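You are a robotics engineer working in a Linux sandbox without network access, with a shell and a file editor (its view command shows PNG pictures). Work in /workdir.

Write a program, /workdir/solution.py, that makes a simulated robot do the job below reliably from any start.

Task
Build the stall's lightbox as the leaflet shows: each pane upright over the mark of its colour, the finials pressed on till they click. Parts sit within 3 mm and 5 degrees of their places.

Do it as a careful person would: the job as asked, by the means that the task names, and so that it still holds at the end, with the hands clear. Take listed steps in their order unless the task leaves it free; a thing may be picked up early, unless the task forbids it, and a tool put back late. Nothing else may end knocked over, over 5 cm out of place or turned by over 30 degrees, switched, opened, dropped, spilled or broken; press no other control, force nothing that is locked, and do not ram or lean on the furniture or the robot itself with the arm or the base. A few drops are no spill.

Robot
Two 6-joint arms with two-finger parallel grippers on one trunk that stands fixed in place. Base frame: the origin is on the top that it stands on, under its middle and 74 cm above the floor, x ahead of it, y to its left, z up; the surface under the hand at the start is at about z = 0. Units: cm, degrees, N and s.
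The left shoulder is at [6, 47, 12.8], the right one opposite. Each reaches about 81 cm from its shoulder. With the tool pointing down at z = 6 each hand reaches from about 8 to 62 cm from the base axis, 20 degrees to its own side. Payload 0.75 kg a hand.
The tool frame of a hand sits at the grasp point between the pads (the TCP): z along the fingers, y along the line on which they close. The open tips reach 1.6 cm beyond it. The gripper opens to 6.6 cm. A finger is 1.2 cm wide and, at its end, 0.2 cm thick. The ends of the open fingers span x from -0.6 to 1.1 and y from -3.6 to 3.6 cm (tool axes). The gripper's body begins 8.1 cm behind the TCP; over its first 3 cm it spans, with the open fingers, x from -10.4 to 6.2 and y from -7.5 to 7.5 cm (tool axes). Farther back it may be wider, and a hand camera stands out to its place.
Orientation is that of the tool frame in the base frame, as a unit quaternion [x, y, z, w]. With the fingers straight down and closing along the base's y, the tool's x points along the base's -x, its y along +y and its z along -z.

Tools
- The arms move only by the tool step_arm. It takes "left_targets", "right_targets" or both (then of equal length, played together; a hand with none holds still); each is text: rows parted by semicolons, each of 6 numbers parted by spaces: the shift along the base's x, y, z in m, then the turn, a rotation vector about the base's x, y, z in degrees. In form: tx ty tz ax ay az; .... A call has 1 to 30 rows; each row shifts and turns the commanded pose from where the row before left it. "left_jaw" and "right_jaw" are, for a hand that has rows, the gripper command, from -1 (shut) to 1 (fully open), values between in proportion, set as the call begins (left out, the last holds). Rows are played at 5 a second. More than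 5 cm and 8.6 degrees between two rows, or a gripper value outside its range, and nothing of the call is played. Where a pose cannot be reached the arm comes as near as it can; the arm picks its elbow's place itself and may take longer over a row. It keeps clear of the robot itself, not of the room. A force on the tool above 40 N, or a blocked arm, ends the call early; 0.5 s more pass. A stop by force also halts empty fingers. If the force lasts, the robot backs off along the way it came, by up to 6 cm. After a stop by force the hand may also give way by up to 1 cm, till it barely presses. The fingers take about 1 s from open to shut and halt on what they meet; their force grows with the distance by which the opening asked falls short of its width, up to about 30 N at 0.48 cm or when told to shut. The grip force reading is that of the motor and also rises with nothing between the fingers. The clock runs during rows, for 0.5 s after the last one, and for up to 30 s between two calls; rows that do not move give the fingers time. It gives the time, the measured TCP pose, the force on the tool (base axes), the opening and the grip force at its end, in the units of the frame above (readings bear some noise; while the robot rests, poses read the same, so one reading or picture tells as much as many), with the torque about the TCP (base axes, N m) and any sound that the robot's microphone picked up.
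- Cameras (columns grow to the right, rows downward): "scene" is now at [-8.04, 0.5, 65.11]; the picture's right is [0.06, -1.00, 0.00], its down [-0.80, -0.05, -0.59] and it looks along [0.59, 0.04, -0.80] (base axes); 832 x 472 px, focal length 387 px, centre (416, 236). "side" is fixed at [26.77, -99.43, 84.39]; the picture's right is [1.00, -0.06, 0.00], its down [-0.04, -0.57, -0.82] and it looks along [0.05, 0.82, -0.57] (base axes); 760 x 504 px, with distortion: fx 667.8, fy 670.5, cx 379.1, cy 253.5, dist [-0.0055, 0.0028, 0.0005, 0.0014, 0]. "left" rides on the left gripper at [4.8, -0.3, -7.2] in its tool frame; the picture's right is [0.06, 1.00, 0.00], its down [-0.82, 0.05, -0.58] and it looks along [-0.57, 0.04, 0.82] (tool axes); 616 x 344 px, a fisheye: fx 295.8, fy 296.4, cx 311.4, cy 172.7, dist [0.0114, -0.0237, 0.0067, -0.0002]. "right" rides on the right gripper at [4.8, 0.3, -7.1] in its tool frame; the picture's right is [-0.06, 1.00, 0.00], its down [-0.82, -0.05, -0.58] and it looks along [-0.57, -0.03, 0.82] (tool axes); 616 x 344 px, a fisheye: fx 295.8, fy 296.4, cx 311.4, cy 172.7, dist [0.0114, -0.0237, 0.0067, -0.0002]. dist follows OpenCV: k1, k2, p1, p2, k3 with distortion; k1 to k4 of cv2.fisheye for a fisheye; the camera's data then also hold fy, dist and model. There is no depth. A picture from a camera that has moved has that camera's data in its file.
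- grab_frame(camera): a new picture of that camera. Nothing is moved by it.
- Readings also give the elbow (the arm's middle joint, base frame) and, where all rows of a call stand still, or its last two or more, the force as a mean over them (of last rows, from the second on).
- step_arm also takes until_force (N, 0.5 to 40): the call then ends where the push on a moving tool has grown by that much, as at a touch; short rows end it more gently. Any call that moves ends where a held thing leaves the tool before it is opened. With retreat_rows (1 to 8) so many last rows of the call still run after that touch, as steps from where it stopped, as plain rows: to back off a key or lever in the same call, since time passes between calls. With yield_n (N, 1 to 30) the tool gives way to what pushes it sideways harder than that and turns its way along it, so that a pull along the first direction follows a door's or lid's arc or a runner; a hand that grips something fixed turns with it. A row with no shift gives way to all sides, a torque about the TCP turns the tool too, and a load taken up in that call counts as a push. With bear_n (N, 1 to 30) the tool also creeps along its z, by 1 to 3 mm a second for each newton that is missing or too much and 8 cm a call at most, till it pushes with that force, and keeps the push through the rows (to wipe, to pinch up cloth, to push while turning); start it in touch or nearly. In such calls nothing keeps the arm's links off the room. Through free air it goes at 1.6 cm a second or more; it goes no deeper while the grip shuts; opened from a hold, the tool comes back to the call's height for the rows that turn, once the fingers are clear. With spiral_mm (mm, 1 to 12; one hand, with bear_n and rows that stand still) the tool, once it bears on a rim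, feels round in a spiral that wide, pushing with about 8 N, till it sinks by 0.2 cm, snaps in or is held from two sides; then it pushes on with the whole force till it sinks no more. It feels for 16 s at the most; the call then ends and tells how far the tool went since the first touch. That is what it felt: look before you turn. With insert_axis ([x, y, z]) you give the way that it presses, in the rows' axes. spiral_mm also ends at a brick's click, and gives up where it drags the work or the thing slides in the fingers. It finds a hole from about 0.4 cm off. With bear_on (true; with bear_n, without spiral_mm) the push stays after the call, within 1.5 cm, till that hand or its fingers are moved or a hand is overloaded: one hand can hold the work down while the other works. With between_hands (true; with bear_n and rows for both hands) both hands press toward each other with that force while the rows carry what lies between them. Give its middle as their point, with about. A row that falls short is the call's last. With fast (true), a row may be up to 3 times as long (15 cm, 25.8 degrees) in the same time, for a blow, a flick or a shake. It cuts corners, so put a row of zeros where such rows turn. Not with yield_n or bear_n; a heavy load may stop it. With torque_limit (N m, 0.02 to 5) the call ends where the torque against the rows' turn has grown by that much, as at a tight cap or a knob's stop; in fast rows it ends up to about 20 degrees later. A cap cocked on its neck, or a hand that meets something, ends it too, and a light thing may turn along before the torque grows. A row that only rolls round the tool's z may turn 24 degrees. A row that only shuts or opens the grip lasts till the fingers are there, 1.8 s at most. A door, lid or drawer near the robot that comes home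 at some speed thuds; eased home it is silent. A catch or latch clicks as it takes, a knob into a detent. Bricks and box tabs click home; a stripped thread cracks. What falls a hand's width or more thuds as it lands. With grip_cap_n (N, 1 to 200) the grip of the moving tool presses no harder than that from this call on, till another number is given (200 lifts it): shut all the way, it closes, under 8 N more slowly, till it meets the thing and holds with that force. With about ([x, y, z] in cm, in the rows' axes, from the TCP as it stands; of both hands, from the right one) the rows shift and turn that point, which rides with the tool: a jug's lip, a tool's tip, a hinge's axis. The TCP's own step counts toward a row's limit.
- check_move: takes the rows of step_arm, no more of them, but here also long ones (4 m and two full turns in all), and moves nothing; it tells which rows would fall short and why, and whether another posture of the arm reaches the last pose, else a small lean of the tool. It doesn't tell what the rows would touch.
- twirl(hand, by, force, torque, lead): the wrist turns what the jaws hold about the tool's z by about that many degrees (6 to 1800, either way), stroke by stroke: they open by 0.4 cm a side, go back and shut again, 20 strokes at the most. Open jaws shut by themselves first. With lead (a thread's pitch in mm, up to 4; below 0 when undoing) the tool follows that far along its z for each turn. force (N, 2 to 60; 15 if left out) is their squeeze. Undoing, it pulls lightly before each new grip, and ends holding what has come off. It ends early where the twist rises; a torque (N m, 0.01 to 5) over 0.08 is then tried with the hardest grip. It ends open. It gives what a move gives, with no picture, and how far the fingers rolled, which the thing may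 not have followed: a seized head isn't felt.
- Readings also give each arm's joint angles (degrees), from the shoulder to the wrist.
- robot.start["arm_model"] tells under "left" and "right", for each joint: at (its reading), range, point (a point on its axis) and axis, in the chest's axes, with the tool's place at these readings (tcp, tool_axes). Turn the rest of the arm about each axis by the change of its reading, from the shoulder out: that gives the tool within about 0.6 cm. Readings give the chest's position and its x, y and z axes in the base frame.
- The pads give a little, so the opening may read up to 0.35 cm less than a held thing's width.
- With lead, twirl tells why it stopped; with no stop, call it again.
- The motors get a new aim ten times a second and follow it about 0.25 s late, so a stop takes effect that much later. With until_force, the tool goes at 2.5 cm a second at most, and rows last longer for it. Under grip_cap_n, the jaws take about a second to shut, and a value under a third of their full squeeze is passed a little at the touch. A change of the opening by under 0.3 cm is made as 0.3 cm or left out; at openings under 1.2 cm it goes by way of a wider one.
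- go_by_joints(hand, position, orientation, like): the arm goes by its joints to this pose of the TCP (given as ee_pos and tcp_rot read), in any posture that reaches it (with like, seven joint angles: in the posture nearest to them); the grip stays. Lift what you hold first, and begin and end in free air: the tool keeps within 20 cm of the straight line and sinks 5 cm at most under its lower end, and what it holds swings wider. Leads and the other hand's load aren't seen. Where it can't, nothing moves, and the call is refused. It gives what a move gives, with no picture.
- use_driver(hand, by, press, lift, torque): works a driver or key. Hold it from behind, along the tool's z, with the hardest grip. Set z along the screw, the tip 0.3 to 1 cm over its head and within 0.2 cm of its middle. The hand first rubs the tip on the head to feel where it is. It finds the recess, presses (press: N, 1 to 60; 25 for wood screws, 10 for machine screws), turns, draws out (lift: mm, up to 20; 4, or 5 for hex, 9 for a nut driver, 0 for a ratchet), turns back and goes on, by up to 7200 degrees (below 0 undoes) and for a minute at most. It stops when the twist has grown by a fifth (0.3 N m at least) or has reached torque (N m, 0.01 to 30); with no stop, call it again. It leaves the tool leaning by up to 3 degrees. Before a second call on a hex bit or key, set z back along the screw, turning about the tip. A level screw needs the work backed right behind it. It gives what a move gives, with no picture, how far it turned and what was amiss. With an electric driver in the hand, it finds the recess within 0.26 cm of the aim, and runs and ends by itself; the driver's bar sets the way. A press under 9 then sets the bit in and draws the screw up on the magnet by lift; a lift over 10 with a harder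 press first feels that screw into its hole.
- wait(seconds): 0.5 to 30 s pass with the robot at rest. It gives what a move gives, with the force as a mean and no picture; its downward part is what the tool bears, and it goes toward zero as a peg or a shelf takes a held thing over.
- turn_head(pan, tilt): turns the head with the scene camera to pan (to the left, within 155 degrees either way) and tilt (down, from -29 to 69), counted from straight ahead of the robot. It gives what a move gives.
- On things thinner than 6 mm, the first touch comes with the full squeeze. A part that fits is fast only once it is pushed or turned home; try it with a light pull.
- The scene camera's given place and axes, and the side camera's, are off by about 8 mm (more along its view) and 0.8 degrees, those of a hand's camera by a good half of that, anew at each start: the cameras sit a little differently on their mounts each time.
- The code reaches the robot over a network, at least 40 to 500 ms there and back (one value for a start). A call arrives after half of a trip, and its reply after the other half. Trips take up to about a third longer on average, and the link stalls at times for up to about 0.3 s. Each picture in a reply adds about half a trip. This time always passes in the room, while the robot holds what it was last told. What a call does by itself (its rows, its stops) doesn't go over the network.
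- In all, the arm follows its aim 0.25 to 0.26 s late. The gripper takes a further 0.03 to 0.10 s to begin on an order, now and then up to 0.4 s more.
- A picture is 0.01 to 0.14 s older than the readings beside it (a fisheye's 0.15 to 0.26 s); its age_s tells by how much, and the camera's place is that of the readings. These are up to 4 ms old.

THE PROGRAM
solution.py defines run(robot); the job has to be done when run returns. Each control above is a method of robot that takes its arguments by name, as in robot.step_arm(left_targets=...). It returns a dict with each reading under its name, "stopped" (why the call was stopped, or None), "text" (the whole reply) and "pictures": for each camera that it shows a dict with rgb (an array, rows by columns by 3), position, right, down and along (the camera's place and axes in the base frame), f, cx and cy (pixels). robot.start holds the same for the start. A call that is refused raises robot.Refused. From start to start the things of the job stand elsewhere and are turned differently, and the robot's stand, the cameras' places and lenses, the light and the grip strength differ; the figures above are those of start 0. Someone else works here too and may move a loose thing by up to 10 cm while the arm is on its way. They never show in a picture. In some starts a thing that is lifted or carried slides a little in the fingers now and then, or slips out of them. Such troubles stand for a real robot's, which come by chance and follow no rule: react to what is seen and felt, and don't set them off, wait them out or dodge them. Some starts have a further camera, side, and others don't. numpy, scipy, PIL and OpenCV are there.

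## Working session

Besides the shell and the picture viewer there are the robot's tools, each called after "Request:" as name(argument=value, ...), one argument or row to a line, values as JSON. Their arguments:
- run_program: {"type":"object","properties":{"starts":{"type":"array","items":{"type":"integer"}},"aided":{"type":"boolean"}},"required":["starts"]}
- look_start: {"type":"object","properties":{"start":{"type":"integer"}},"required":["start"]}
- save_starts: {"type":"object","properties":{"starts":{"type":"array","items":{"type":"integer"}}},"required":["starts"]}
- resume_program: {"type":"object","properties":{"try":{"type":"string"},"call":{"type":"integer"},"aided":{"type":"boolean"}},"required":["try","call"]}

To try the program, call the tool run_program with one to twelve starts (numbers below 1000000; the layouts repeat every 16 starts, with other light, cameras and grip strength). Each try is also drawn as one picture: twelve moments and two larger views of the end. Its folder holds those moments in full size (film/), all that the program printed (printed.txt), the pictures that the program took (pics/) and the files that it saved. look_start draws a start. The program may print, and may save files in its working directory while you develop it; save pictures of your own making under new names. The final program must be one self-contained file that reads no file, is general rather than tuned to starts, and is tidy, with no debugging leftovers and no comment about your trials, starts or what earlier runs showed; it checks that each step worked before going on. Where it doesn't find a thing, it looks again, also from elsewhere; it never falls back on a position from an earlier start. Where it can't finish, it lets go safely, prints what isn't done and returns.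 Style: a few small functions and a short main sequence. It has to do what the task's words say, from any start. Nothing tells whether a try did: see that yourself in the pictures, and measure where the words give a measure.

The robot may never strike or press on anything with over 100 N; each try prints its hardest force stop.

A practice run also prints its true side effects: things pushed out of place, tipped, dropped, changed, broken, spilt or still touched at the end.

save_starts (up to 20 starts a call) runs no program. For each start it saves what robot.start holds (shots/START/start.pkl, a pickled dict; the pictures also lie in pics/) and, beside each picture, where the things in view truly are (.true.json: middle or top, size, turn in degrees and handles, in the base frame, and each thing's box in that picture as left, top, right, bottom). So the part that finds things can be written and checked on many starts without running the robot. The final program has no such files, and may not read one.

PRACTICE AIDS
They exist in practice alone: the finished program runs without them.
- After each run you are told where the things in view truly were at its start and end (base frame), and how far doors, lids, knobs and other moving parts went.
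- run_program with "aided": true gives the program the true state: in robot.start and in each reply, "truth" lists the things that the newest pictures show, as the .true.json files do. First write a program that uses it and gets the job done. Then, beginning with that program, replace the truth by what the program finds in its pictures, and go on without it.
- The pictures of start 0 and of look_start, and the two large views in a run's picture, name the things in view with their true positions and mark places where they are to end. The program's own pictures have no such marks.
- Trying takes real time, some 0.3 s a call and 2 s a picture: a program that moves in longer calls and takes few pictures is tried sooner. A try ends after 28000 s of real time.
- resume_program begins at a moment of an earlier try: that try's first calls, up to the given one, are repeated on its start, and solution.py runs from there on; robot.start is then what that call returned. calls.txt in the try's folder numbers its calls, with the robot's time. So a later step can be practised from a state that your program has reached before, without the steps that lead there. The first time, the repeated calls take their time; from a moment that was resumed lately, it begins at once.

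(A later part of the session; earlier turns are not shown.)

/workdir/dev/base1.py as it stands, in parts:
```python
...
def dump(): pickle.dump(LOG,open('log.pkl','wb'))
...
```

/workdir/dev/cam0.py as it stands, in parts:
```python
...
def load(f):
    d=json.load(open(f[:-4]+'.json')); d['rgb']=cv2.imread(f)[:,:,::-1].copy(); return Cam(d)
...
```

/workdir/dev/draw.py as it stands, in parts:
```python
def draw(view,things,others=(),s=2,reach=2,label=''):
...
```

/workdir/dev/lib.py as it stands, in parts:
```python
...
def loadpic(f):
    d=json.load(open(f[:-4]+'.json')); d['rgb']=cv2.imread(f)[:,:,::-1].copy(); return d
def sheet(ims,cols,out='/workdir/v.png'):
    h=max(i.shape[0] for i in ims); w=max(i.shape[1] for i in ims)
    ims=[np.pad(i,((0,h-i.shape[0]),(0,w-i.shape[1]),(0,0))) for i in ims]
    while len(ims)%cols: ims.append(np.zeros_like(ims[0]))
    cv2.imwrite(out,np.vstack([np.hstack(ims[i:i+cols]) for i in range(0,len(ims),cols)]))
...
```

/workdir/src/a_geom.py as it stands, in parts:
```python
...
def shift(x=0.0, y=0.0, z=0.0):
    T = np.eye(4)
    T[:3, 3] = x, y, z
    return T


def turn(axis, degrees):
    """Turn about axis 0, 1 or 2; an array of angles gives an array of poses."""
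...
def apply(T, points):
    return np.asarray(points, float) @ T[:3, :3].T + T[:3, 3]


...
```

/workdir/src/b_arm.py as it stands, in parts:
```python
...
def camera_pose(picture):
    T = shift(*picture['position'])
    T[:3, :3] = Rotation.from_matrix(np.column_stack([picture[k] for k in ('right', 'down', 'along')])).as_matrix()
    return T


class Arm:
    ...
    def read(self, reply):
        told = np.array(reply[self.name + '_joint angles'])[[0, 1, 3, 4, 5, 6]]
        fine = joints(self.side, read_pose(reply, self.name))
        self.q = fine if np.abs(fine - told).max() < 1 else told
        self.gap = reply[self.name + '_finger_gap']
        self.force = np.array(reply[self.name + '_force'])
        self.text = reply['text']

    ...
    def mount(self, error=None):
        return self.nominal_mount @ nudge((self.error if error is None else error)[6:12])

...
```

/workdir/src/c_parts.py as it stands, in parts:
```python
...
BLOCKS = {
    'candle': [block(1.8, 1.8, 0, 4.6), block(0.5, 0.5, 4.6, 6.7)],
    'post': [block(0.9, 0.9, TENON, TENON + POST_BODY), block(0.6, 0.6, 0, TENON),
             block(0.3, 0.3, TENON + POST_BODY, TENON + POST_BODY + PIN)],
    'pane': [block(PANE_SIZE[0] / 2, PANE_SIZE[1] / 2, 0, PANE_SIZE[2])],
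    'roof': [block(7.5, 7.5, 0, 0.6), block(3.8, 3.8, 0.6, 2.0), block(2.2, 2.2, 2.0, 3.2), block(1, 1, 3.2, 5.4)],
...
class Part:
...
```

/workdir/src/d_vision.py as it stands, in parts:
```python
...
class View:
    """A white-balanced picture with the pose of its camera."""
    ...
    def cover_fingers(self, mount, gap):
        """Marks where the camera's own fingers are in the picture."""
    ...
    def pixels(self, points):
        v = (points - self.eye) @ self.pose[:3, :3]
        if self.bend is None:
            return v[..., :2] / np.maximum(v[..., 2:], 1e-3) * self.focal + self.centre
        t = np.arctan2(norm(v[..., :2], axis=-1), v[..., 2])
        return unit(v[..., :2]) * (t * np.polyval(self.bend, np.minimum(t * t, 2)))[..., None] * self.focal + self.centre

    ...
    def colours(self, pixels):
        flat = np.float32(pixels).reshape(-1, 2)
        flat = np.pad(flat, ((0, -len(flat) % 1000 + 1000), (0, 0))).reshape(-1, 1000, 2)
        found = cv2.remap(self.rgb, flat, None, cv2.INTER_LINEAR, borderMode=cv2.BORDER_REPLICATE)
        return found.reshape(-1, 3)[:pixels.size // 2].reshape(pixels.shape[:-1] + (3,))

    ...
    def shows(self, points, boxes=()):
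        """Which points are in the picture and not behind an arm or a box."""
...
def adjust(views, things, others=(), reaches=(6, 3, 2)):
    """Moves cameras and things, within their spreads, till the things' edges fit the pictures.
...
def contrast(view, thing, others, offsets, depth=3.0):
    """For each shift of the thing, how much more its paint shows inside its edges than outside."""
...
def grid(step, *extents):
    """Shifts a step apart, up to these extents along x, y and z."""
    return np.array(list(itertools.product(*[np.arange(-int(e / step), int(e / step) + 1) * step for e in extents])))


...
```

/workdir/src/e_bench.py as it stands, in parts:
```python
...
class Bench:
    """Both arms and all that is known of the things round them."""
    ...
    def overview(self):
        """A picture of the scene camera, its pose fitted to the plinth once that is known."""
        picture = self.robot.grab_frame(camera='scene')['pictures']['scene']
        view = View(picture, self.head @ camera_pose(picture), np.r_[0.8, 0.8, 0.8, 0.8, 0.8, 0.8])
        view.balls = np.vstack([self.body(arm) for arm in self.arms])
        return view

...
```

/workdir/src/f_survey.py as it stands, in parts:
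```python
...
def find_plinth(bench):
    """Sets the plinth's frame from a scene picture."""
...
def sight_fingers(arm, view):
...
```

```bash
cd /workdir; cat src/e_bench.py src/f_survey.py; cat dev/mk.sh dev/dbg.py dev/draw.py dev/e3.py dev/lib.py
```

```text
# ---------------------------------------------------------------- the workbench

MARGIN = 2.5


class Bench:
    """Both arms and all that is known of the things round them."""

    def __init__(self, robot):
        self.robot = robot
        self.arms = [Arm(robot, name) for name in SIDES]
        self.plinth, self.parts = Plinth(), []
        self.head = np.eye(4)
        self.random = np.random.default_rng(0)

    def other(self, arm):
        return self.arms[arm is self.arms[0]]

    def sync(self):
        for arm in self.arms:
            if arm.held:
                arm.held.pose = arm.load_pose()

    def body(self, arm, q=None):
        """The arm's spheres as rows of x, y, z and radius."""
        centres, radii = arm.balls(arm.q if q is None else q)
        return np.c_[centres.reshape(-1, 3), np.tile(radii, len(centres))]

    def obstacles(self, *but):
        self.sync()
        return FURNITURE + [(self.arms[0].base @ MAST[0], MAST[1])] + [b for p in self.parts if p not in but for b in p.boxes()]

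    def room(self, arm, postures, boxes, gap=None, load=None, balls=None):
        """For each posture, the distance from the arm and its load to the nearest box or sphere."""
        centres, radii = arm.balls(postures, gap, load)
        free = box_distance(centres, boxes).min(2)
        if balls is not None:
            free = np.minimum(free, (cdist(centres.reshape(-1, 3), balls[:, :3]) - balls[:, 3] - 1.5).min(1).reshape(free.shape))
        return (free - radii).min(1)

    def route(self, arm, goal):
        """Corners of a way from the arm's aim to a posture that keeps clear of everything, or None."""
        boxes, balls = self.obstacles(arm.held), self.body(self.other(arm))
        load = arm.held.balls(arm.grip) if arm.held else None
        ends = np.array([arm.aim, goal])
        at_ends, tips = self.room(arm, ends, boxes, load=load, balls=balls), arm.tool(ends)[:, :3, 3]

        def free(a, b):
            way = np.linspace(a, b, int((np.abs(b - a) * [1, 1, 1, 0.4, 0.4, 0.25]).sum() / 3) + 3)
            for part in (way[len(way) // 2::5], way):
                near_end = at_ends - 0.3 + 0.2 * cdist(arm.tool(part)[:, :3, 3], tips)
                if (self.room(arm, part, boxes, load=load, balls=balls) < np.minimum(near_end.min(1), MARGIN)).any():
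                    return False
            return True

        def length(way):
            return (np.abs(np.diff(way, axis=0)) * [1, 1, 1, 0.6, 0.6, 0.6]).max(1).sum()

        if free(*ends):
            return [goal]
        trees = [[ends[:1]], [ends[1:]]]
        for attempt in range(500):
            own, far = trees[attempt % 2], trees[1 - attempt % 2]
            way = own[self.random.integers(len(own)) // 2]
            toward = way[-1] + self.random.uniform(0, 0.7) * (far[0][0] - way[-1]) * self.random.uniform(0, 1, 6)
            via = toward + self.random.normal([0, -5, 0, 0, 0, 0], [7, 9, 12, 10, 12, 10]) * self.random.uniform(0.4, 2)
            via = np.clip(via, *JOINT_RANGE.T)
            if free(way[-1], via):
                own.append(np.vstack([way, via]))
                for back in sorted(far, key=lambda w: length(np.vstack([w, via])))[:3]:
                    if free(via, back[-1]):
                        whole = list(np.vstack([own[-1], back[::-1]])[::1 - 2 * (attempt % 2)])
                        for k in range(len(whole) - 2, 0, -1):
                            if free(whole[k - 1], whole[k + 1]):
                                del whole[k]
                        return whole[1:]
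        return None

    def travel(self, arm, goal, **options):
        way = self.route(arm, goal)
        if way is None:
            raise Trouble('no free way for the %s arm' % arm.name)
        arm.follow(way, **options)

    def rest_posture(self, arm):
        return joints(arm.side, shift(30, 47 * arm.side, 28) @ DOWN)

    def park(self, arm):
        if np.abs(arm.aim - self.rest_posture(arm)).max() > 2:
            self.travel(arm, self.rest_posture(arm))

    def look(self, arm):
        """A picture of the arm's camera."""
        self.sync()
        picture = self.robot.grab_frame(camera=arm.name)['pictures'][arm.name]
        view = View(picture, arm.tool() @ arm.mount(), np.r_[[0.25] * 3, [0.6] * 3], arm)
        view.balls = self.body(self.other(arm))
        view.cover_fingers(arm.mount(), arm.gap)
        return view

    def overview(self):
        """A picture of the scene camera, its pose fitted to the plinth once that is known."""
        picture = self.robot.grab_frame(camera='scene')['pictures']['scene']
        view = View(picture, self.head @ camera_pose(picture), np.r_[0.8, 0.8, 0.8, 0.8, 0.8, 0.8])
        view.balls = np.vstack([self.body(arm) for arm in self.arms])
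        return view

    def viewpoints(self, arm, target, distances, elevations, aside=(10,)):
        """Allowed postures in which the arm's camera looks at a point, and the camera's poses there."""
        found = []
        for bearing, elevation, distance, roll, lean in itertools.product(
                range(0, 360, 15), elevations, distances, (0, 90, 180, 270), aside):
            camera = (shift(*target) @ turn(2, bearing) @ turn(0, -90 - elevation) @ shift(z=-distance)
                      @ turn(2, roll) @ turn(0, -lean))
            q = arm.posture(camera @ inv(arm.mount()))
            if slack(q) > 3:
                found.append((q, camera))
        return found


# ---------------------------------------------------------------- finding things

def patches(view, paint, z, step=0.25, extent=(30, 60)):
    """Connected patches of a paint, as seen on level z: an array of x and y for each, largest first."""
    cells = grid(step, *extent, 0) + [0, 0, z]
    pixels = view.pixels(cells)
    mask = (likeness(view.colours(pixels), paint) > 0.5) & view.frames(pixels, 2)
    count, labels = cv2.connectedComponents(np.uint8(mask).reshape(2 * int(extent[0] / step) + 1, -1))
    return sorted((cells[labels.ravel() == k, :2] for k in range(1, count)), key=len, reverse=True)


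def square_pose(patch):
    """Pose of the smallest rectangle round a patch, turned by at most 45 degrees."""
    centre, _, yaw = cv2.minAreaRect(np.float32(patch))
    return shift(*centre) @ turn(2, (yaw + 45) % 90 - 45)


def find_plinth(bench):
    """Sets the plinth's frame from a scene picture."""
    view = bench.overview()
    view.pose, view.spread = shift(-35) @ view.pose, np.full(6, 1e-4)
    candidates = []
    for patch in patches(view, 'red', PLINTH_TOP)[:5]:
        plinth = Plinth()
        plinth.pose, plinth.spread = square_pose(patch), np.r_[2, 2, 0.01, 0.01, 0.01, 5]
        offsets = grid(0.3, 2, 2, 0)
        plinth.pose = shift(*offsets[contrast(view, plinth, [], offsets, 1.2).argmax()]) @ plinth.pose
        adjust([view], [plinth], reaches=(3, 2))
        candidates.append(plinth)
    best = max(candidates, key=lambda p: p.support, default=None)
    if best is None or best.fit < 0.4:
        raise Trouble('the plinth is not in view')
    bench.head = inv(best.pose) @ shift(-35)
    for arm in bench.arms:
        arm.base = bench.head


def sight_plinth(bench, view):
    """Keeps a camera pose that was fitted to the plinth, for the calibration of its arm."""
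    if bench.plinth.support > 60 and bench.plinth.fit > 0.6:
        view.arm.sightings.append((view.arm.q, view.pose, view.doubt))
        calibrate(view.arm)
        return True
    return False


def sight_fingers(arm, view):
    own = copy.copy(view)
    own.pose, own.spread, own.balls, own.fingers = np.eye(4), np.full(6, 1e-4), np.zeros((0, 4)), 0 * view.fingers
    tips = Fingertips(inv(arm.nominal_mount), arm.gap)
    offsets = grid(0.2, 1.0, 1.0, 2.0)
    tips.pose = shift(*offsets[contrast(own, tips, [], offsets, 5).argmax()]) @ tips.pose
    adjust([own], [tips], reaches=(8, 4, 2))
    if tips.fit > 0.7:
        arm.finger_sightings.append((tips.pose, tips.doubt))


def calibrate_on_plinth(bench, arm):
    """Shows the plinth to the arm's camera from postures that differ widely."""
    options = np.array([q for q, _ in bench.viewpoints(arm, (0, 0, PLINTH_TOP), (24, 30), (45, 60, 75), (14,))])
    options = options[(bench.room(arm, options, bench.obstacles(), balls=bench.body(bench.other(arm))) > 5)
                      & (arm.tool(options)[:, 2, 3] > 17)]
    been = [arm.aim]
    for _ in range(8):
        apart = cdist(options * [2, 1, 1, 1, 1, 1], np.array(been) * [2, 1, 1, 1, 1, 1])
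        been.append(options[(np.minimum(apart.min(1), 70) - 0.3 * apart[:, -1]).argmax() if been[1:] else apart.argmin()])
        bench.travel(arm, been[-1])
        view = bench.look(arm)
        view.spread = np.r_[1, 1, 1, 3, 3, 3]
        offsets = grid(0.3, 3, 3, 0)
        view.pose = shift(*-offsets[contrast(view, bench.plinth, [], offsets, 4).argmax()]) @ view.pose
        adjust([view], [bench.plinth], reaches=(8, 5, 3, 2))
        sight_fingers(arm, view)
        sight_plinth(bench, view)
        if len(arm.sightings) >= 4 and arm.finger_sightings:
            return
    raise Trouble('the %s camera could not be calibrated' % arm.name)
#!/bin/bash
# mk.sh [dev files...]: solution.py = sources + practice-only files
cd /workdir; cat src/*.py "$@" > solution.py; python3 -m py_compile solution.py


# ======== practice-only helpers
import pickle, time, faulthandler, threading, os, sys
np.set_printoptions(suppress=True,linewidth=200,precision=2)
def watchdog(seconds):
    def bark():
        print('WATCHDOG', flush=True); faulthandler.dump_traceback(file=sys.stdout); sys.stdout.flush()
        import _thread; _thread.interrupt_main()
        k=threading.Timer(20, lambda: os._exit(3)); k.daemon=True; k.start()
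    t = threading.Timer(seconds, bark); t.daemon = True; t.start(); return t
class Spy:
    def __init__(s,robot): s.r=robot; s.start=robot.start; s.Refused=robot.Refused; s.last=robot.start; s.n=0; s.truth=robot.start.get('truth'); s.t=0; s.log=[]
    def __getattr__(s,k):
        f=getattr(s.r,k)
        def g(**a):
            r=f(**a); s.n+=1; s.truth=r.get('truth',s.truth); s.t=r.get('time_s',s.t)
            if 'time_s' in r:
                s.last=r
                extra=[l for l in r['text'].split('\n') if not l.startswith(('time_s','left_','right_','chest','head','left joints','right joints'))]
                if extra or r['stopped']: print('   #%d t=%.0f'%(s.n,s.t),r['stopped'] or '',extra)
            return r
        return g
def true_things(bench,name):
    tr=bench.robot.truth; C=np.array(bench.robot.C)
    return [(np.array(t['centre'])-[C[0],C[1],0],t['yaw'],t['tilt']) for t in tr if name in t['name']]
def true_near(bench,part):
    c=apply(part.pose,[0,0,{'post':8.05,'pane':6.25,'roof':2.7,'finial':1.3,'candle':3.35}[part.kind]])
    L=true_things(bench,part.kind)
    if not L: return 'no truth'
    t=min(L,key=lambda t:norm(t[0]-c))
    return '%s true %s yaw %d tilt %d | est-true %s yaw %.1f tilt %.1f'%(part,t[0],t[1],t[2],c-t[0],heading(part.pose[:,0]),angle(part.pose[:3,2],Z))
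def snap(bench,view,things,label='',s=1.5):
    bench.snaps=getattr(bench,'snaps',0)+1
    cv2.imwrite('s%03d_%s.jpg'%(bench.snaps,label.replace(' ','_')),draw(view,things,[bench.plinth]+bench.parts,s=s,label='%d %s'%(bench.snaps,label)),[cv2.IMWRITE_JPEG_QUALITY,88])
def keep(bench,label,*objs):
    robot=bench.robot; bench.robot=None
    for a in bench.arms: a.robot=None
    bench.kept=getattr(bench,'kept',0)+1
    pickle.dump((bench,getattr(robot,'truth',None),objs),open('k%03d_%s.pkl'%(bench.kept,label),'wb'))
    bench.robot=robot
    for a in bench.arms: a.robot=robot
def truth_parts(bench):
    out=[]
    for t in bench.robot.start['truth']:
        k=t['name'].split()[-1]
        if k not in BLOCKS: continue
        c=np.array(t['centre'])-[bench.robot.C[0],bench.robot.C[1],0]
        if k=='finial': T=shift(*c)@turn(2,t['yaw'])@turn(1,90)@shift(z=-1.3)
        else: T=shift(*c)@turn(2,t['yaw']+(90 if k=='pane' else 0))@shift(z=-t['size'][2]/2)
        out.append(Part(k,T,t['name'].split()[0] if k=='pane' else None))
    return out
def begin(robot):
    spy=Spy(robot); bench=Bench(spy)
    if spy.truth: spy.C=[t for t in spy.truth if 'plinth' in t['name']][0]['centre']
    return bench
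def draw(view,things,others=(),s=2,reach=2,label=''):
    im=cv2.resize(np.uint8(np.clip(view.rgb[:,:,::-1]*0.9,0,1)**0.8*255),None,fx=s,fy=s,interpolation=cv2.INTER_CUBIC)
    al=list(things)+list(others)
    for t in things:
        for pts,dirs,paint in outline(view,t,al):
            for u in view.pixels(apply(t.pose,pts)): cv2.circle(im,tuple(np.int32(((u+0.5)*s-0.5)*16)),14,(255,0,255),-1,cv2.LINE_AA,4)
        pts,tg,n,_=trace(view,t,al,reach)
        if len(pts):
            u=view.pixels(apply(t.pose,pts)); ok=abs(((tg-u)*n).sum(1))<1.3
            for v in u[ok]: cv2.circle(im,tuple(np.int32(((v+0.5)*s-0.5)*16)),16,(255,255,0),-1,cv2.LINE_AA,4)
    if view.bend is not None and view.pose[2,1]>0: im=cv2.rotate(im,cv2.ROTATE_180)
    cv2.putText(im,label,(4,14),0,0.5,(0,255,255),1)
    return im
def settle(arm,T,gain=0.8,tries=5,tag=''):
    goal=arm.posture(T); out=[]
    for _ in range(tries):
        out.append(gap_between(arm.tool(),T))
        arm.play([arm.aim+gain*(goal-arm.q)])
    out.append(gap_between(arm.tool(),T))
    print('settle',tag,gain,' '.join('%.2f/%.2f/%.1f'%(norm(o[:2]),o[2],norm(o[3:])) for o in out))
def inspect_from(bench,arm,target,dist,elev,bearing):
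    opts=bench.viewpoints(arm,target,dist,elev)
    qs=np.array([q for q,_ in opts]); ok=bench.room(arm,qs,bench.obstacles(),balls=bench.body(bench.other(arm)))>2.5
    best=min([o for o,k in zip(opts,ok) if k],key=lambda o:abs((heading(o[1][:3,2])-bearing+180)%360-180)+0.1*abs(o[0]-arm.aim).max()+30*abs(o[1][2,0])+norm(o[1][:3,3]-target))
    bench.travel(arm,best[0])
def run(robot):
    watchdog(600)
    bench=begin(robot); L,R=bench.arms
    for a in bench.arms: a.follow([bench.rest_posture(a)])
    bench.robot.turn_head(pan=0,tilt=55)
    find_plinth(bench); print('plinth',unnudge(inv(bench.head)),bench.robot.C)
    bench.parts=truth_parts(bench)
    v=bench.overview(); adjust([v],[bench.plinth],reaches=(3,2)); snap(bench,v,[bench.plinth]+bench.parts,'scene',2); keep(bench,'scene',v)
    for a in (R,L):
        calibrate_on_plinth(bench,a); print(a.name,a.error,len(a.sightings),len(a.finger_sightings))
        for q,seen,_ in a.sightings: print('   ',q,gap_between(a.tool(q)@a.mount(),seen))
        if a is R: bench.park(a)
    keep(bench,'cal')
    post=min([p for p in bench.parts if p.kind=='post'],key=lambda p:p.pose[1,3])
    G=shift(*post.pose[:3,3])@shift(z=12.9)@turn(1,-20)@DOWN
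    bench.travel(L,L.posture(G@shift(z=-7))); v=bench.look(L); v.spread=v.spread*0+1e-4
    adjust([v],[post],[bench.plinth]+bench.parts); snap(bench,v,[post],'post'); print(true_near(bench,post),post.fit); keep(bench,'post',v)
    G=shift(*post.pose[:3,3])@shift(z=12.9)@turn(1,-20)@DOWN
    L.play(L.line(G)); settle(L,G,0.8); v=bench.look(L); snap(bench,v,[post],'at')
    L.jaws(0,7); print('gap',L.gap,L.force,true_near(bench,post))
    L.held,L.grip=post,inv(L.tool())@post.pose
    L.play(L.line(shift(z=4)@G)); bench.sync(); print('lifted',L.gap,L.force,true_near(bench,post))
    v=bench.look(L); snap(bench,v,[post],'lifted');  print(true_near(bench,post))
    goal=shift(PITCH,PITCH,2.4)@turn(2,90)
    for z,g in ((6,1.0),(4.5,0.6),(3,1.3)):
        T=shift(z=z)@goal@inv(L.grip)
        if z==6: bench.travel(L,L.posture(T))
        else: L.play(L.line(T))
        settle(L,T,g)
    bench.sync(); print(true_near(bench,post))
    for d,e,b in (((14,),(15,),60),((16,),(35,),30),((24,),(45,),80)):
        inspect_from(bench,R,np.array([PITCH,PITCH,5.]),d,e,b)
        v=bench.look(R); post.spread=np.r_[.5,.5,.5,2,2,2]; adjust([v],[bench.plinth,post],bench.parts); snap(bench,v,[bench.plinth,post],'insp',2.5); print(true_near(bench,post),post.fit); keep(bench,'insp',v)
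import glob,pickle,json,sys,os,time
exec(''.join(open(f).read() for f in sorted(glob.glob('/workdir/src/*.py'))))
np.set_printoptions(suppress=True,linewidth=170,precision=2)
exec(open('/workdir/dev/draw.py').read())
def loadpic(f):
    d=json.load(open(f[:-4]+'.json')); d['rgb']=cv2.imread(f)[:,:,::-1].copy(); return d
def sheet(ims,cols,out='/workdir/v.png'):
    h=max(i.shape[0] for i in ims); w=max(i.shape[1] for i in ims)
    ims=[np.pad(i,((0,h-i.shape[0]),(0,w-i.shape[1]),(0,0))) for i in ims]
    while len(ims)%cols: ims.append(np.zeros_like(ims[0]))
    cv2.imwrite(out,np.vstack([np.hstack(ims[i:i+cols]) for i in range(0,len(ims),cols)]))
def nominal(h):
    sd=SIDES[h]; r=unit(np.array([0.06*sd,0.998,0])); a=np.array([-0.574,0.0345*sd,0.818]); a=unit(a-r*(r@a))
    M=shift(4.75,-0.29*sd,-7.09); M[:3,:3]=np.column_stack([r,np.cross(a,r),a]); return M
```

View /workdir/runs/005_start0/s001_scene.jpg

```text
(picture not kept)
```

```bash
cd /workdir; ls runs/005_start0 runs/003_start0 runs/003_start0/pics; cat runs/005_start0/printed.txt | head -30; cat shots/0/pics/000_scene.true.json | head -c 1500; cat dev/mont.py
```

```text
runs/003_start0:
calls.txt
film
film.png
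log.pkl
pics
printed.txt
solution.py

runs/003_start0/pics:
000_left.json
000_left.png
000_right.json
000_right.png
000_scene.json
000_scene.png
000_side.json
000_side.png
003_left.json
003_left.png
006_left.json
006_left.png
009_left.json
009_left.png
012_left.json
012_left.png
015_left.json
015_left.png
018_left.json
018_left.png
022_left.json
022_left.png
026_left.json
026_left.png
029_left.json
029_left.png
032_left.json
032_left.png
036_right.json
036_right.png
040_right.json
040_right.png
043_right.json
043_right.png

runs/005_start0:
calls.txt
film
film.png
k001_scene.pkl
pics
printed.txt
s001_scene.jpg
solution.py
plinth [36.43  2.26 -0.    0.    0.    0.66] [36.8, 2.0, 2.8]
Traceback (most recent call last):
  File "solution.py", line 876, in run
    v=bench.overview(); adjust([v],[bench.plinth],reaches=(3,2)); snap(bench,v,[bench.plinth]+bench.parts,'scene',2); keep(bench,'scene',v)
                                                                                                                      ~~~~^^^^^^^^^^^^^^^^^
  File "solution.py", line 840, in keep
    pickle.dump((bench,getattr(robot,'truth',None),objs),open('k%03d_%s.pkl'%(bench.kept,label),'wb'))
    ~~~~~~~~~~~^^^^^^^^^^^^^^^^^^^^^^^^^^^^^^^^^^^^^^^^^^^^^^^^^^^^^^^^^^^^^^^^^^^^^^^^^^^^^^^^^^^^^^^
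_pickle.PicklingError: Can't pickle <class '<run_path>.Bench'>: import of module '<run_path>' failed
{"time_s": 0.0, "things": [{"name": "green lightbox pane", "centre": [46.5, -30.5, 7.1], "size": [10.0, 0.4, 12.5], "yaw": -90.0, "tilt": 2, "foot_top_z": [0.8, 13.3], "box": [551, 175, 622, 220]}, {"name": "orange lightbox pane", "centre": [35.0, -30.5, 7.1], "size": [10.0, 0.4, 12.5], "yaw": -90.0, "tilt": 2, "foot_top_z": [0.8, 13.3], "box": [560, 221, 640, 265]}, {"name": "yellow lightbox pane", "centre": [35.0, -17.0, 7.1], "size": [10.0, 0.4, 12.5], "yaw": -90.0, "tilt": 2, "foot_top_z": [0.8, 13.3], "box": [491, 217, 560, 262]}, {"name": "pink lightbox pane", "centre": [46.5, -17.0, 7.1], "size": [10.0, 0.4, 12.5], "yaw": -90.0, "tilt": 2, "foot_top_z": [0.8, 13.3], "box": [488, 172, 548, 217]}, {"name": "grooved post", "centre": [45.3, 35.0, 9.0], "size": [1.8, 1.8, 16.1], "yaw": -180.0, "tilt": 0, "foot_top_z": [0.9, 17.0], "box": [245, 152, 276, 208]}, {"name": "grooved post", "centre": [45.3, 29.0, 9.0], "size": [1.8, 1.8, 16.1], "yaw": 90.0, "tilt": 0, "foot_top_z": [0.9, 17.0], "box": [276, 153, 303, 209]}, {"name": "grooved post", "centre": [45.3, 23.0, 9.0], "size": [1.8, 1.8, 16.1], "yaw": -180.0, "tilt": 0, "foot_top_z": [0.9, 17.0], "box": [312, 181, 331, 210]}, {"name": "grooved post", "centre": [45.3, 17.0, 9.0], "size": [1.8, 1.8, 16.1], "yaw": 90.0, "tilt": 0, "foot_top_z": [0.9, 17.0], "box": [341, 156, 358, 211]}, {"name": "battery candle", "centre": [24.9, -13.4, 4.2], "size": [3.8, 3.8, 6.7], "yaw": -102.0, "tilt": 0, "foot_top_z": [0.8, 7.5], "box":import sys,cv2,numpy as np,glob
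def mont(files,out,cols=2,scale=1.0,rot=True,crop=None):
    ims=[]
    for f in files:
        i=cv2.imread(f)
        if rot and ('left' in f.split('/')[-1] or 'right' in f.split('/')[-1]): i=cv2.rotate(i,cv2.ROTATE_180)
        if crop: i=i[crop[1]:crop[3],crop[0]:crop[2]]
        i=cv2.resize(i,None,fx=scale,fy=scale,interpolation=cv2.INTER_CUBIC)
        cv2.putText(i,f.split('/')[-1][:-4],(4,14),0,0.5,(0,255,255),1)
        ims.append(i)
    h=max(i.shape[0] for i in ims); w=max(i.shape[1] for i in ims)
    ims=[np.pad(i,((0,h-i.shape[0]),(0,w-i.shape[1]),(0,0))) for i in ims]
    while len(ims)%cols: ims.append(np.zeros_like(ims[0]))
    cv2.imwrite(out,np.vstack([np.hstack(ims[i:i+cols]) for i in range(0,len(ims),cols)]))
if __name__=='__main__':
    import argparse
    a=argparse.ArgumentParser(); a.add_argument('f',nargs='+'); a.add_argument('-c',type=int,default=2); a.add_argument('-s',type=float,default=1); a.add_argument('-o',default='v.png'); a.add_argument('--crop',type=int,nargs=4); a.add_argument('--norot',action='store_true')
    a=a.parse_args(); mont(a.f,a.o,a.c,a.s,not a.norot,a.crop)
```

```bash
cd /workdir; python3 - <<'E'
s=open('dev/dbg.py').read()
a=s.index('def keep('); b=s.index('def truth_parts')
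s=s[:a]+'''class Pk(pickle.Pickler):
    def persistent_id(s,o):
        if isinstance(o,type) and o.__module__=='<run_path>': return o.__name__
        if isinstance(o,Spy): return 'None'
def keep(bench,label,*objs):
    bench.kept=getattr(bench,'kept',0)+1
    with open('k%03d_%s.pkl'%(bench.kept,label),'wb') as f: Pk(f).dump((bench,bench.robot.truth,getattr(bench.robot,'C',None),objs))
'''+s[b:]
open('dev/dbg.py','w').write(s)
s=open('dev/lib.py').read()
s+='''
class Upk(pickle.Unpickler):
    def persistent_load(s,n): return None if n=='None' else globals()[n]
def unkeep(f): return Upk(open(f,'rb')).load()
'''
open('dev/lib.py','w').write(s)
E
dev/mk.sh dev/draw.py dev/dbg.py dev/e3.py; df -h /workdir | tail -1
```

```text
/dev/vda        252G  1.6G   80G   2% /
```

Request:
run_program(
  starts=[0],
  aided=true,
)

```text
start 0: the program crashed; ended at 39 s after 21 calls; force stops 0; side effects: none; picture: runs/006_start0/film.png
truly, at the start (base frame, cm): green lightbox pane middle [46.5, -30.5, 7.1], turned -90.0 degrees; orange lightbox pane middle [35.0, -30.5, 7.1], turned -90.0 degrees; yellow lightbox pane middle [35.0, -17.0, 7.1], turned -90.0 degrees; pink lightbox pane middle [46.5, -17.0, 7.1], turned -90.0 degrees; grooved post middle [45.3, 35.0, 9.0], turned -180.0 degrees; grooved post middle [45.3, 29.0, 9.0], turned 90.0 degrees; grooved post middle [45.3, 23.0, 9.0], turned -180.0 degrees; grooved post middle [45.3, 17.0, 9.0], turned 90.0 degrees; battery candle middle [24.9, -13.4, 4.2], turned -102.0 degrees; lightbox roof middle [32.4, 33.0, 3.5], turned 78.0 degrees; brass finial middle [30.4, -8.9, 1.6], turned 132.0 degrees; brass finial middle [22.4, 9.6, 1.6], turned 58.0 degrees; brass finial middle [28.8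, -21.8, 1.6], turned 16.0 degrees; brass finial middle [30.0, -27.1, 1.6], turned -136.0 degrees; lightbox plinth middle [36.8, 2.0, 2.8], turned -90.0 degrees; lightbox board middle [36.8, 2.0, 1.5], turned -90.0 degrees
truly, at the end (base frame, cm): green lightbox pane middle [46.5, -30.5, 7.1], turned -90.0 degrees; orange lightbox pane middle [35.0, -30.5, 7.1], turned -90.0 degrees; yellow lightbox pane middle [35.0, -17.0, 7.1], turned -90.0 degrees; pink lightbox pane middle [46.5, -17.0, 7.1], turned -90.0 degrees; grooved post middle [45.3, 35.0, 9.0], turned -180.0 degrees; grooved post middle [45.3, 29.0, 9.0], turned 90.0 degrees; grooved post middle [45.3, 23.0, 9.0], turned -180.0 degrees; grooved post middle [45.3, 17.0, 9.0], turned 90.0 degrees; battery candle middle [24.9, -13.4, 4.2], turned -102.0 degrees; lightbox roof middle [32.4, 33.0, 3.5], turned 78.0 degrees; brass finial middle [30.4, -8.9, 1.6], turned 132.0 degrees; brass finial middle [22.4, 9.6, 1.6], turned 58.0 degrees; brass finial middle [28.8, -21.8, 1.6], turned 16.0 degrees; brass finial middle [30.0, -27.1, 1.6], turned -136.0 degrees; lightbox plinth middle [36.8, 2.0, 2.8], turned -90.0 degrees; lightbox board middle [36.8, 2.0, 1.5], turned -90.0 degrees
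plinth [36.47  2.25 -0.    0.    0.    0.51] [36.8, 2.0, 2.8]
Traceback (most recent call last):
  File "solution.py", line 878, in run
    calibrate_on_plinth(bench,a); print(a.name,a.error,len(a.sightings),len(a.finger_sightings))
    ~~~~~~~~~~~~~~~~~~~^^^^^^^^^
  File "solution.py", line 787, in calibrate_on_plinth
    raise Trouble('the %s camera could not be calibrated' % arm.name)
<run_path>.Trouble: the right camera could not be calibrated
```

```bash
cd /workdir; cat runs/006_start0/calls.txt | cut -c1-150; python3 dev/mont.py $(ls runs/006_start0/pics/*right.png | tail -8) -c 3 -s 0.9
```

```text
1 3.2 s step_arm
2 6.7 s step_arm
3 8.2 s turn_head
4 8.6 s grab_frame
5 9.4 s grab_frame
6 13.3 s step_arm
7 13.7 s grab_frame
8 17.7 s step_arm
9 18.1 s grab_frame
10 20.9 s step_arm
11 21.3 s grab_frame
12 25.0 s step_arm
13 25.4 s grab_frame
14 28.0 s step_arm
15 28.4 s grab_frame
16 30.9 s step_arm
17 31.4 s grab_frame
18 33.9 s step_arm
19 34.4 s grab_frame
20 38.3 s step_arm
21 38.8 s grab_frame
```

View /workdir/v.png

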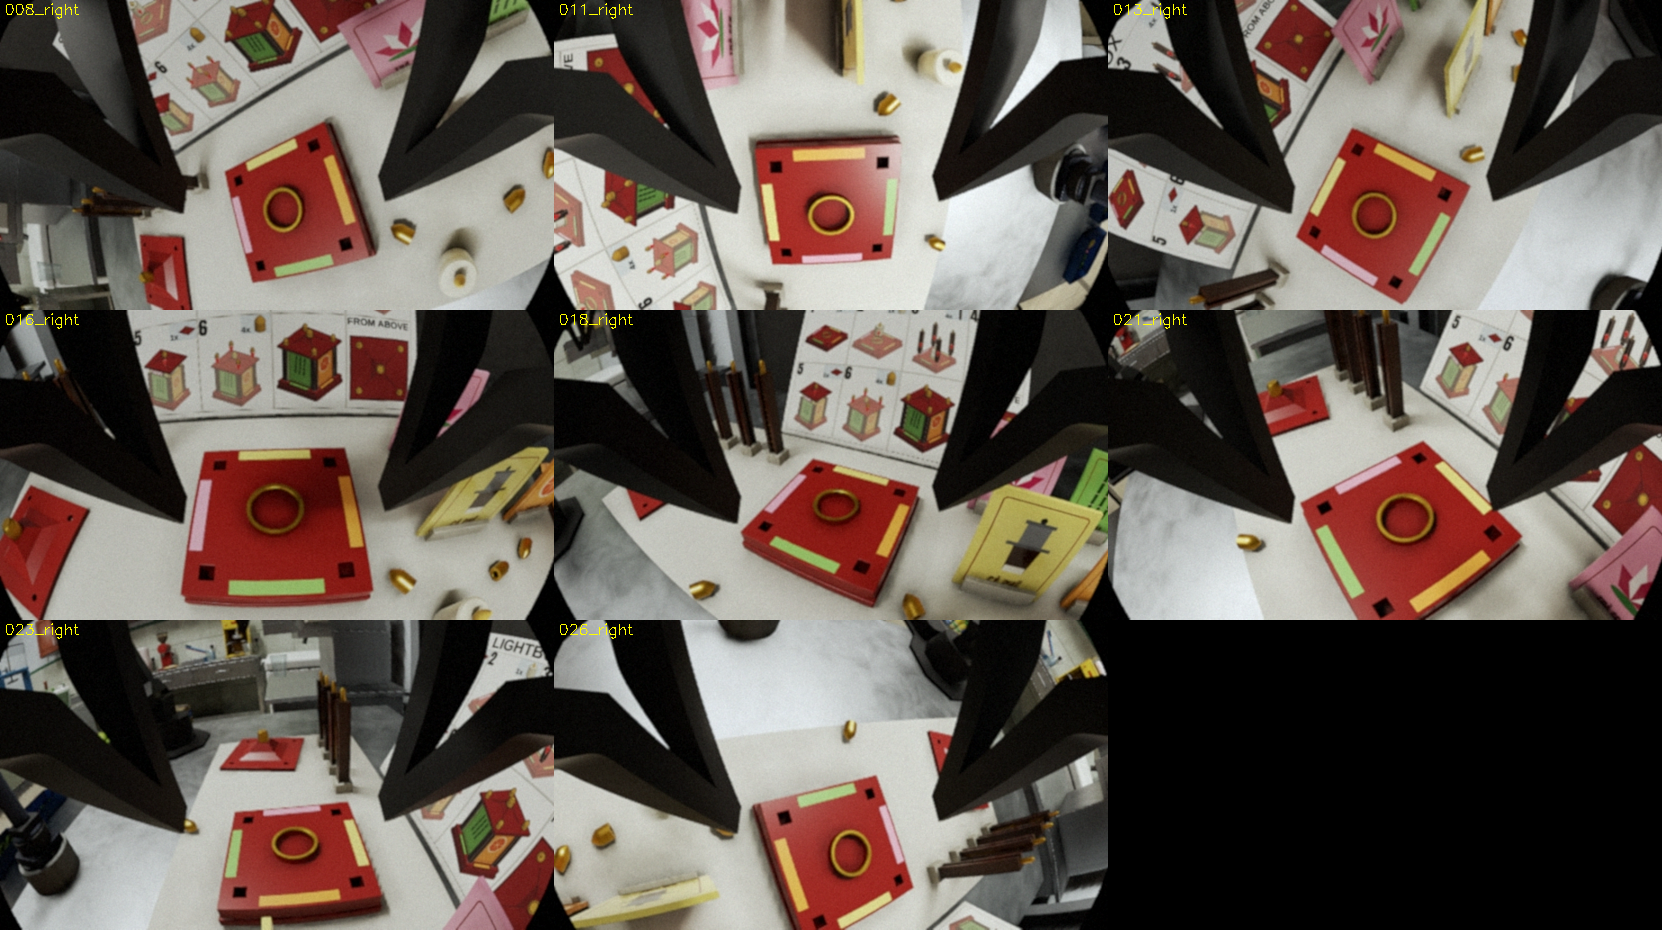

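```bash
cd /workdir; cat > dev/t10.py <<'E'
exec(open('/workdir/dev/lib.py').read())
bench,truth,C,objs=unkeep('runs/006_start0/k001_scene.pkl')
arm=bench.arms[1]; ims=[]
for f in sorted(glob.glob('runs/006_start0/pics/*right.png'))[1:]:
    p=loadpic(f)
    view=View(p,bench.head@camera_pose(p),np.r_[1,1,1,3,3,3],arm); view.cover_fingers(arm.mount(),6.6)
    offsets = grid(0.3, 3, 3, 0)
    c=contrast(view, bench.plinth, [], offsets, 4)
    view.pose = shift(*-offsets[c.argmax()]) @ view.pose
    adjust([view], [bench.plinth], reaches=(8, 5, 3, 2))
    n=len(arm.finger_sightings); sight_fingers(arm,view)
    print(f,offsets[c.argmax()],c.max(),bench.plinth.fit,bench.plinth.support,len(arm.finger_sightings)-n)
    view.rgb[view.fingers>0]+=[0,0,0.3]
    ims.append(draw(view,[bench.plinth],s=1))
sheet(ims,3)
E
python3 dev/t10.py
```

```text
runs/006_start0/pics/008_right.png [ 0.3 -2.4  0. ] 0.3689896127425283 0.5527272727272727 152.0 1
runs/006_start0/pics/011_right.png [-0.3 -1.8  0. ] 0.32117813439446885 0.4981949458483754 138.0 1
runs/006_start0/pics/013_right.png [ 0.9 -0.9  0. ] 0.4474884780105563 0.6059602649006622 183.0 1
runs/006_start0/pics/016_right.png [ 0.9 -0.6  0. ] 0.28904780288238124 0.3885542168674699 129.0 1
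runs/006_start0/pics/018_right.png [ 1.2 -0.3  0. ] 0.33201682776444297 0.47345132743362833 107.0 1
runs/006_start0/pics/021_right.png [ 1.5 -1.2  0. ] 0.49644913039493854 0.7043795620437956 193.0 1
runs/006_start0/pics/023_right.png [ 1.5 -2.1  0. ] 0.3250218629811644 0.5823754789272031 152.0 1
runs/006_start0/pics/026_right.png [1.8 0.6 0. ] 0.31401565109246526 0.5427509293680297 146.0 1
```

View /workdir/v.png

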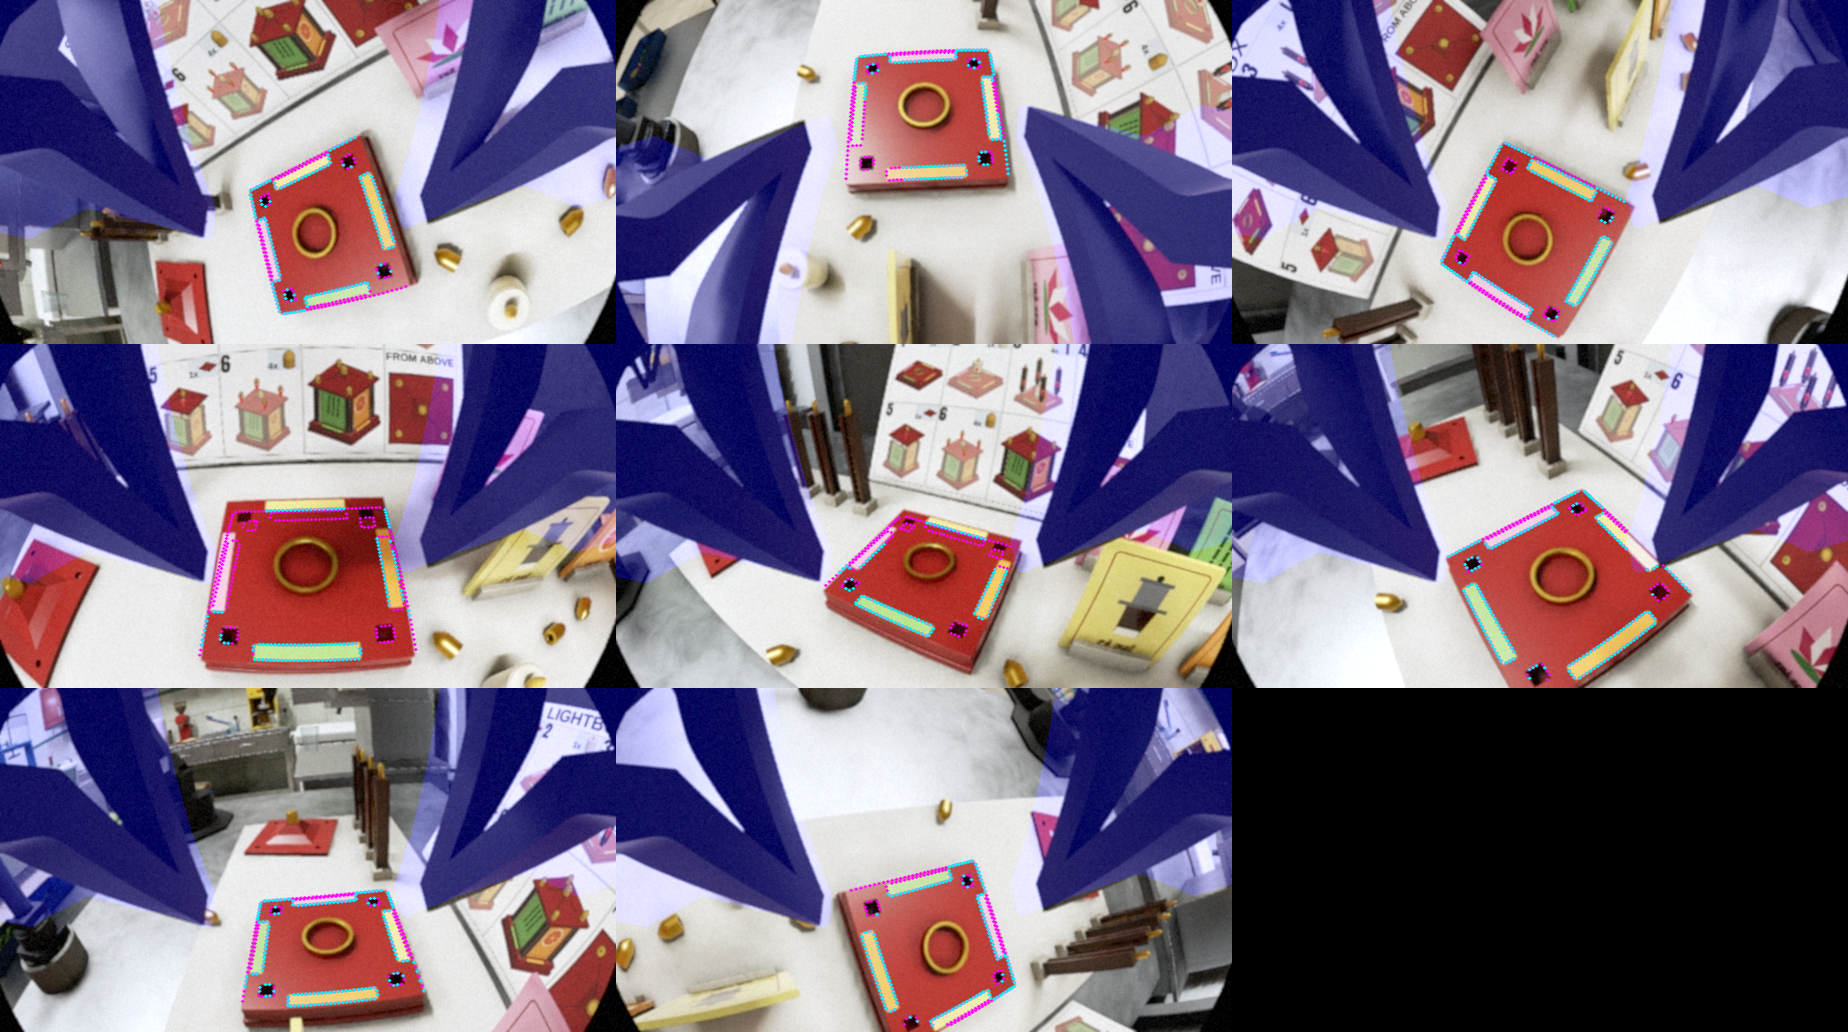

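```bash
cd /workdir; cat > dev/t11.py <<'E'
exec(open('/workdir/dev/lib.py').read())
def scene(s):
    st=pickle.load(open('shots/%d/start.pkl'%s,'rb')); p=st['pictures']['scene']
    tr=json.load(open('shots/%d/pics/000_scene.true.json'%s))['things']
    class R:
        start=st
        def grab_frame(s,camera): return st
    b=Bench(R()); find_plinth(b); C=[t for t in tr if 'plinth' in t['name']][0]['centre']
    for t in tr:
        k=t['name'].split()[-1]
        if k not in BLOCKS: continue
        c=np.array(t['centre'])-[C[0],C[1],0]
        if k=='finial': T=shift(*c)@turn(2,t['yaw'])@turn(1,90)@shift(z=-1.3)
        else: T=shift(*c)@turn(2,t['yaw']+(90 if k=='pane' else 0))@shift(z=-t['size'][2]/2)
        b.parts.append(Part(k,T,t['name'].split()[0] if k=='pane' else None))
    v=b.overview(); adjust([v],[b.plinth],reaches=(3,2)); return b,v
if __name__=='__main__':
  S={}
  for s in range(16):
    try: b,v=scene(s)
    except Exception as e: print(s,e); continue
    def add(k,P):
        P=np.array(P,float); ok=v.shows(P,[]); S.setdefault(k,[]).append(v.colours(v.pixels(P[ok])))
    add('red',[[x,y,3.9] for x in (-4,4) for y in (-4,-2,0,2,4)])
    for k,Q in zip(('yellow m','pink m','green m','orange m'),turn(2,np.arange(4)*90.)): add(k,apply(Q,[[6.59,y,3.9] for y in (-2,0,2)]))
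    add('board',[[-12,y,0.8] for y in range(-10,20,3)])
    for p in b.parts:
        if p.kind=='post': add('wood',apply(p.pose,[[0,0,z] for z in range(4,13,2)]))
        if p.kind=='candle': add('wax',apply(p.pose,[[x,y,z] for z in (1,2,3) for x in (-.7,.7) for y in (-.7,.7)]))
        if p.kind=='finial': add('brass',apply(p.pose,[[x,y,z] for z in (0.8,1.3) for x in (-.3,.3) for y in (-.3,.3)]))
        if p.kind=='pane': add(p.colour,apply(p.pose,[[0,y,z] for z in (7,9,10.5) for y in (-3.5,3.5)]))
        if p.kind=='roof': add('roof',apply(p.pose,[[x,y,0.6] for x,y in ((5,0),(-5,0),(0,5),(0,-5))]))
  ims=[]
  for k,L in S.items():
    A=np.vstack(L); o=np.argsort(A.sum(1)); A=A[o]; n=len(A)
    print('%-9s'%k,n,*[np.median(A[int(a*n):int(c*n)+1],axis=0) for a,c in ((0.0,0.1),(0.15,0.3),(0.4,0.6),(0.7,0.85),(0.9,1))])
    ims.append(cv2.resize(np.uint8(np.clip(A[None,:,::-1],0,1.1)*230),(900,24),interpolation=cv2.INTER_NEAREST))
  sheet(ims,1)
E
python3 dev/t11.py
```

```text
9 the plinth is not in view
11 the plinth is not in view
red       140 [0.47 0.07 0.06] [0.7  0.13 0.11] [0.74 0.15 0.13] [0.77 0.16 0.14] [0.82 0.18 0.16]
yellow m  42 [0.85 0.77 0.43] [0.9  0.83 0.47] [1.   0.94 0.55] [1.07 1.01 0.69] [1.11 1.06 0.74]
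pink m    42 [0.96 0.74 0.83] [1.04 0.85 0.94] [1.06 0.89 0.98] [1.09 0.91 0.99] [1.1  0.95 1.02]
green m   42 [0.78 0.95 0.57] [0.81 0.98 0.6 ] [0.83 1.01 0.62] [0.87 1.04 0.65] [0.92 1.01 0.68]
orange m  42 [1.04 0.81 0.34] [1.05 0.86 0.39] [1.08 0.89 0.4 ] [1.1  0.91 0.41] [1.12 0.93 0.43]
board     140 [0.99 0.98 0.95] [1.02 1.02 1.02] [1.05 1.04 1.03] [1.07 1.06 1.05] [1.1  1.09 1.07]
green     72 [0.32 0.45 0.21] [0.45 0.63 0.29] [0.5  0.69 0.31] [0.55 0.74 0.34] [0.63 0.81 0.38]
orange    84 [0.97 0.72 0.27] [1.   0.77 0.32] [1.02 0.81 0.39] [1.05 0.85 0.42] [1.09 0.89 0.45]
yellow    84 [1.   0.96 0.61] [1.01 0.98 0.65] [1.05 1.02 0.69] [1.07 1.05 0.71] [1.1  1.06 0.72]
pink      74 [0.67 0.46 0.52] [0.91 0.64 0.72] [0.99 0.73 0.82] [1.03 0.79 0.88] [1.07 0.84 0.91]
wood      264 [0.18 0.08 0.03] [0.3  0.16 0.07] [0.43 0.27 0.13] [0.57 0.42 0.21] [0.72 0.57 0.3 ]
wax       168 [0.79 0.77 0.67] [0.91 0.9  0.83] [1.05 1.05 1.02] [1.1  1.09 1.06] [1.14 1.12 1.1 ]
roof      56 [0.5  0.09 0.08] [0.57 0.14 0.12] [0.67 0.17 0.15] [0.75 0.19 0.17] [0.78 0.22 0.17]
brass     448 [0.44 0.3  0.07] [0.61 0.43 0.12] [0.76 0.6  0.28] [0.98 0.88 0.53] [1.11 1.1  0.77]
```

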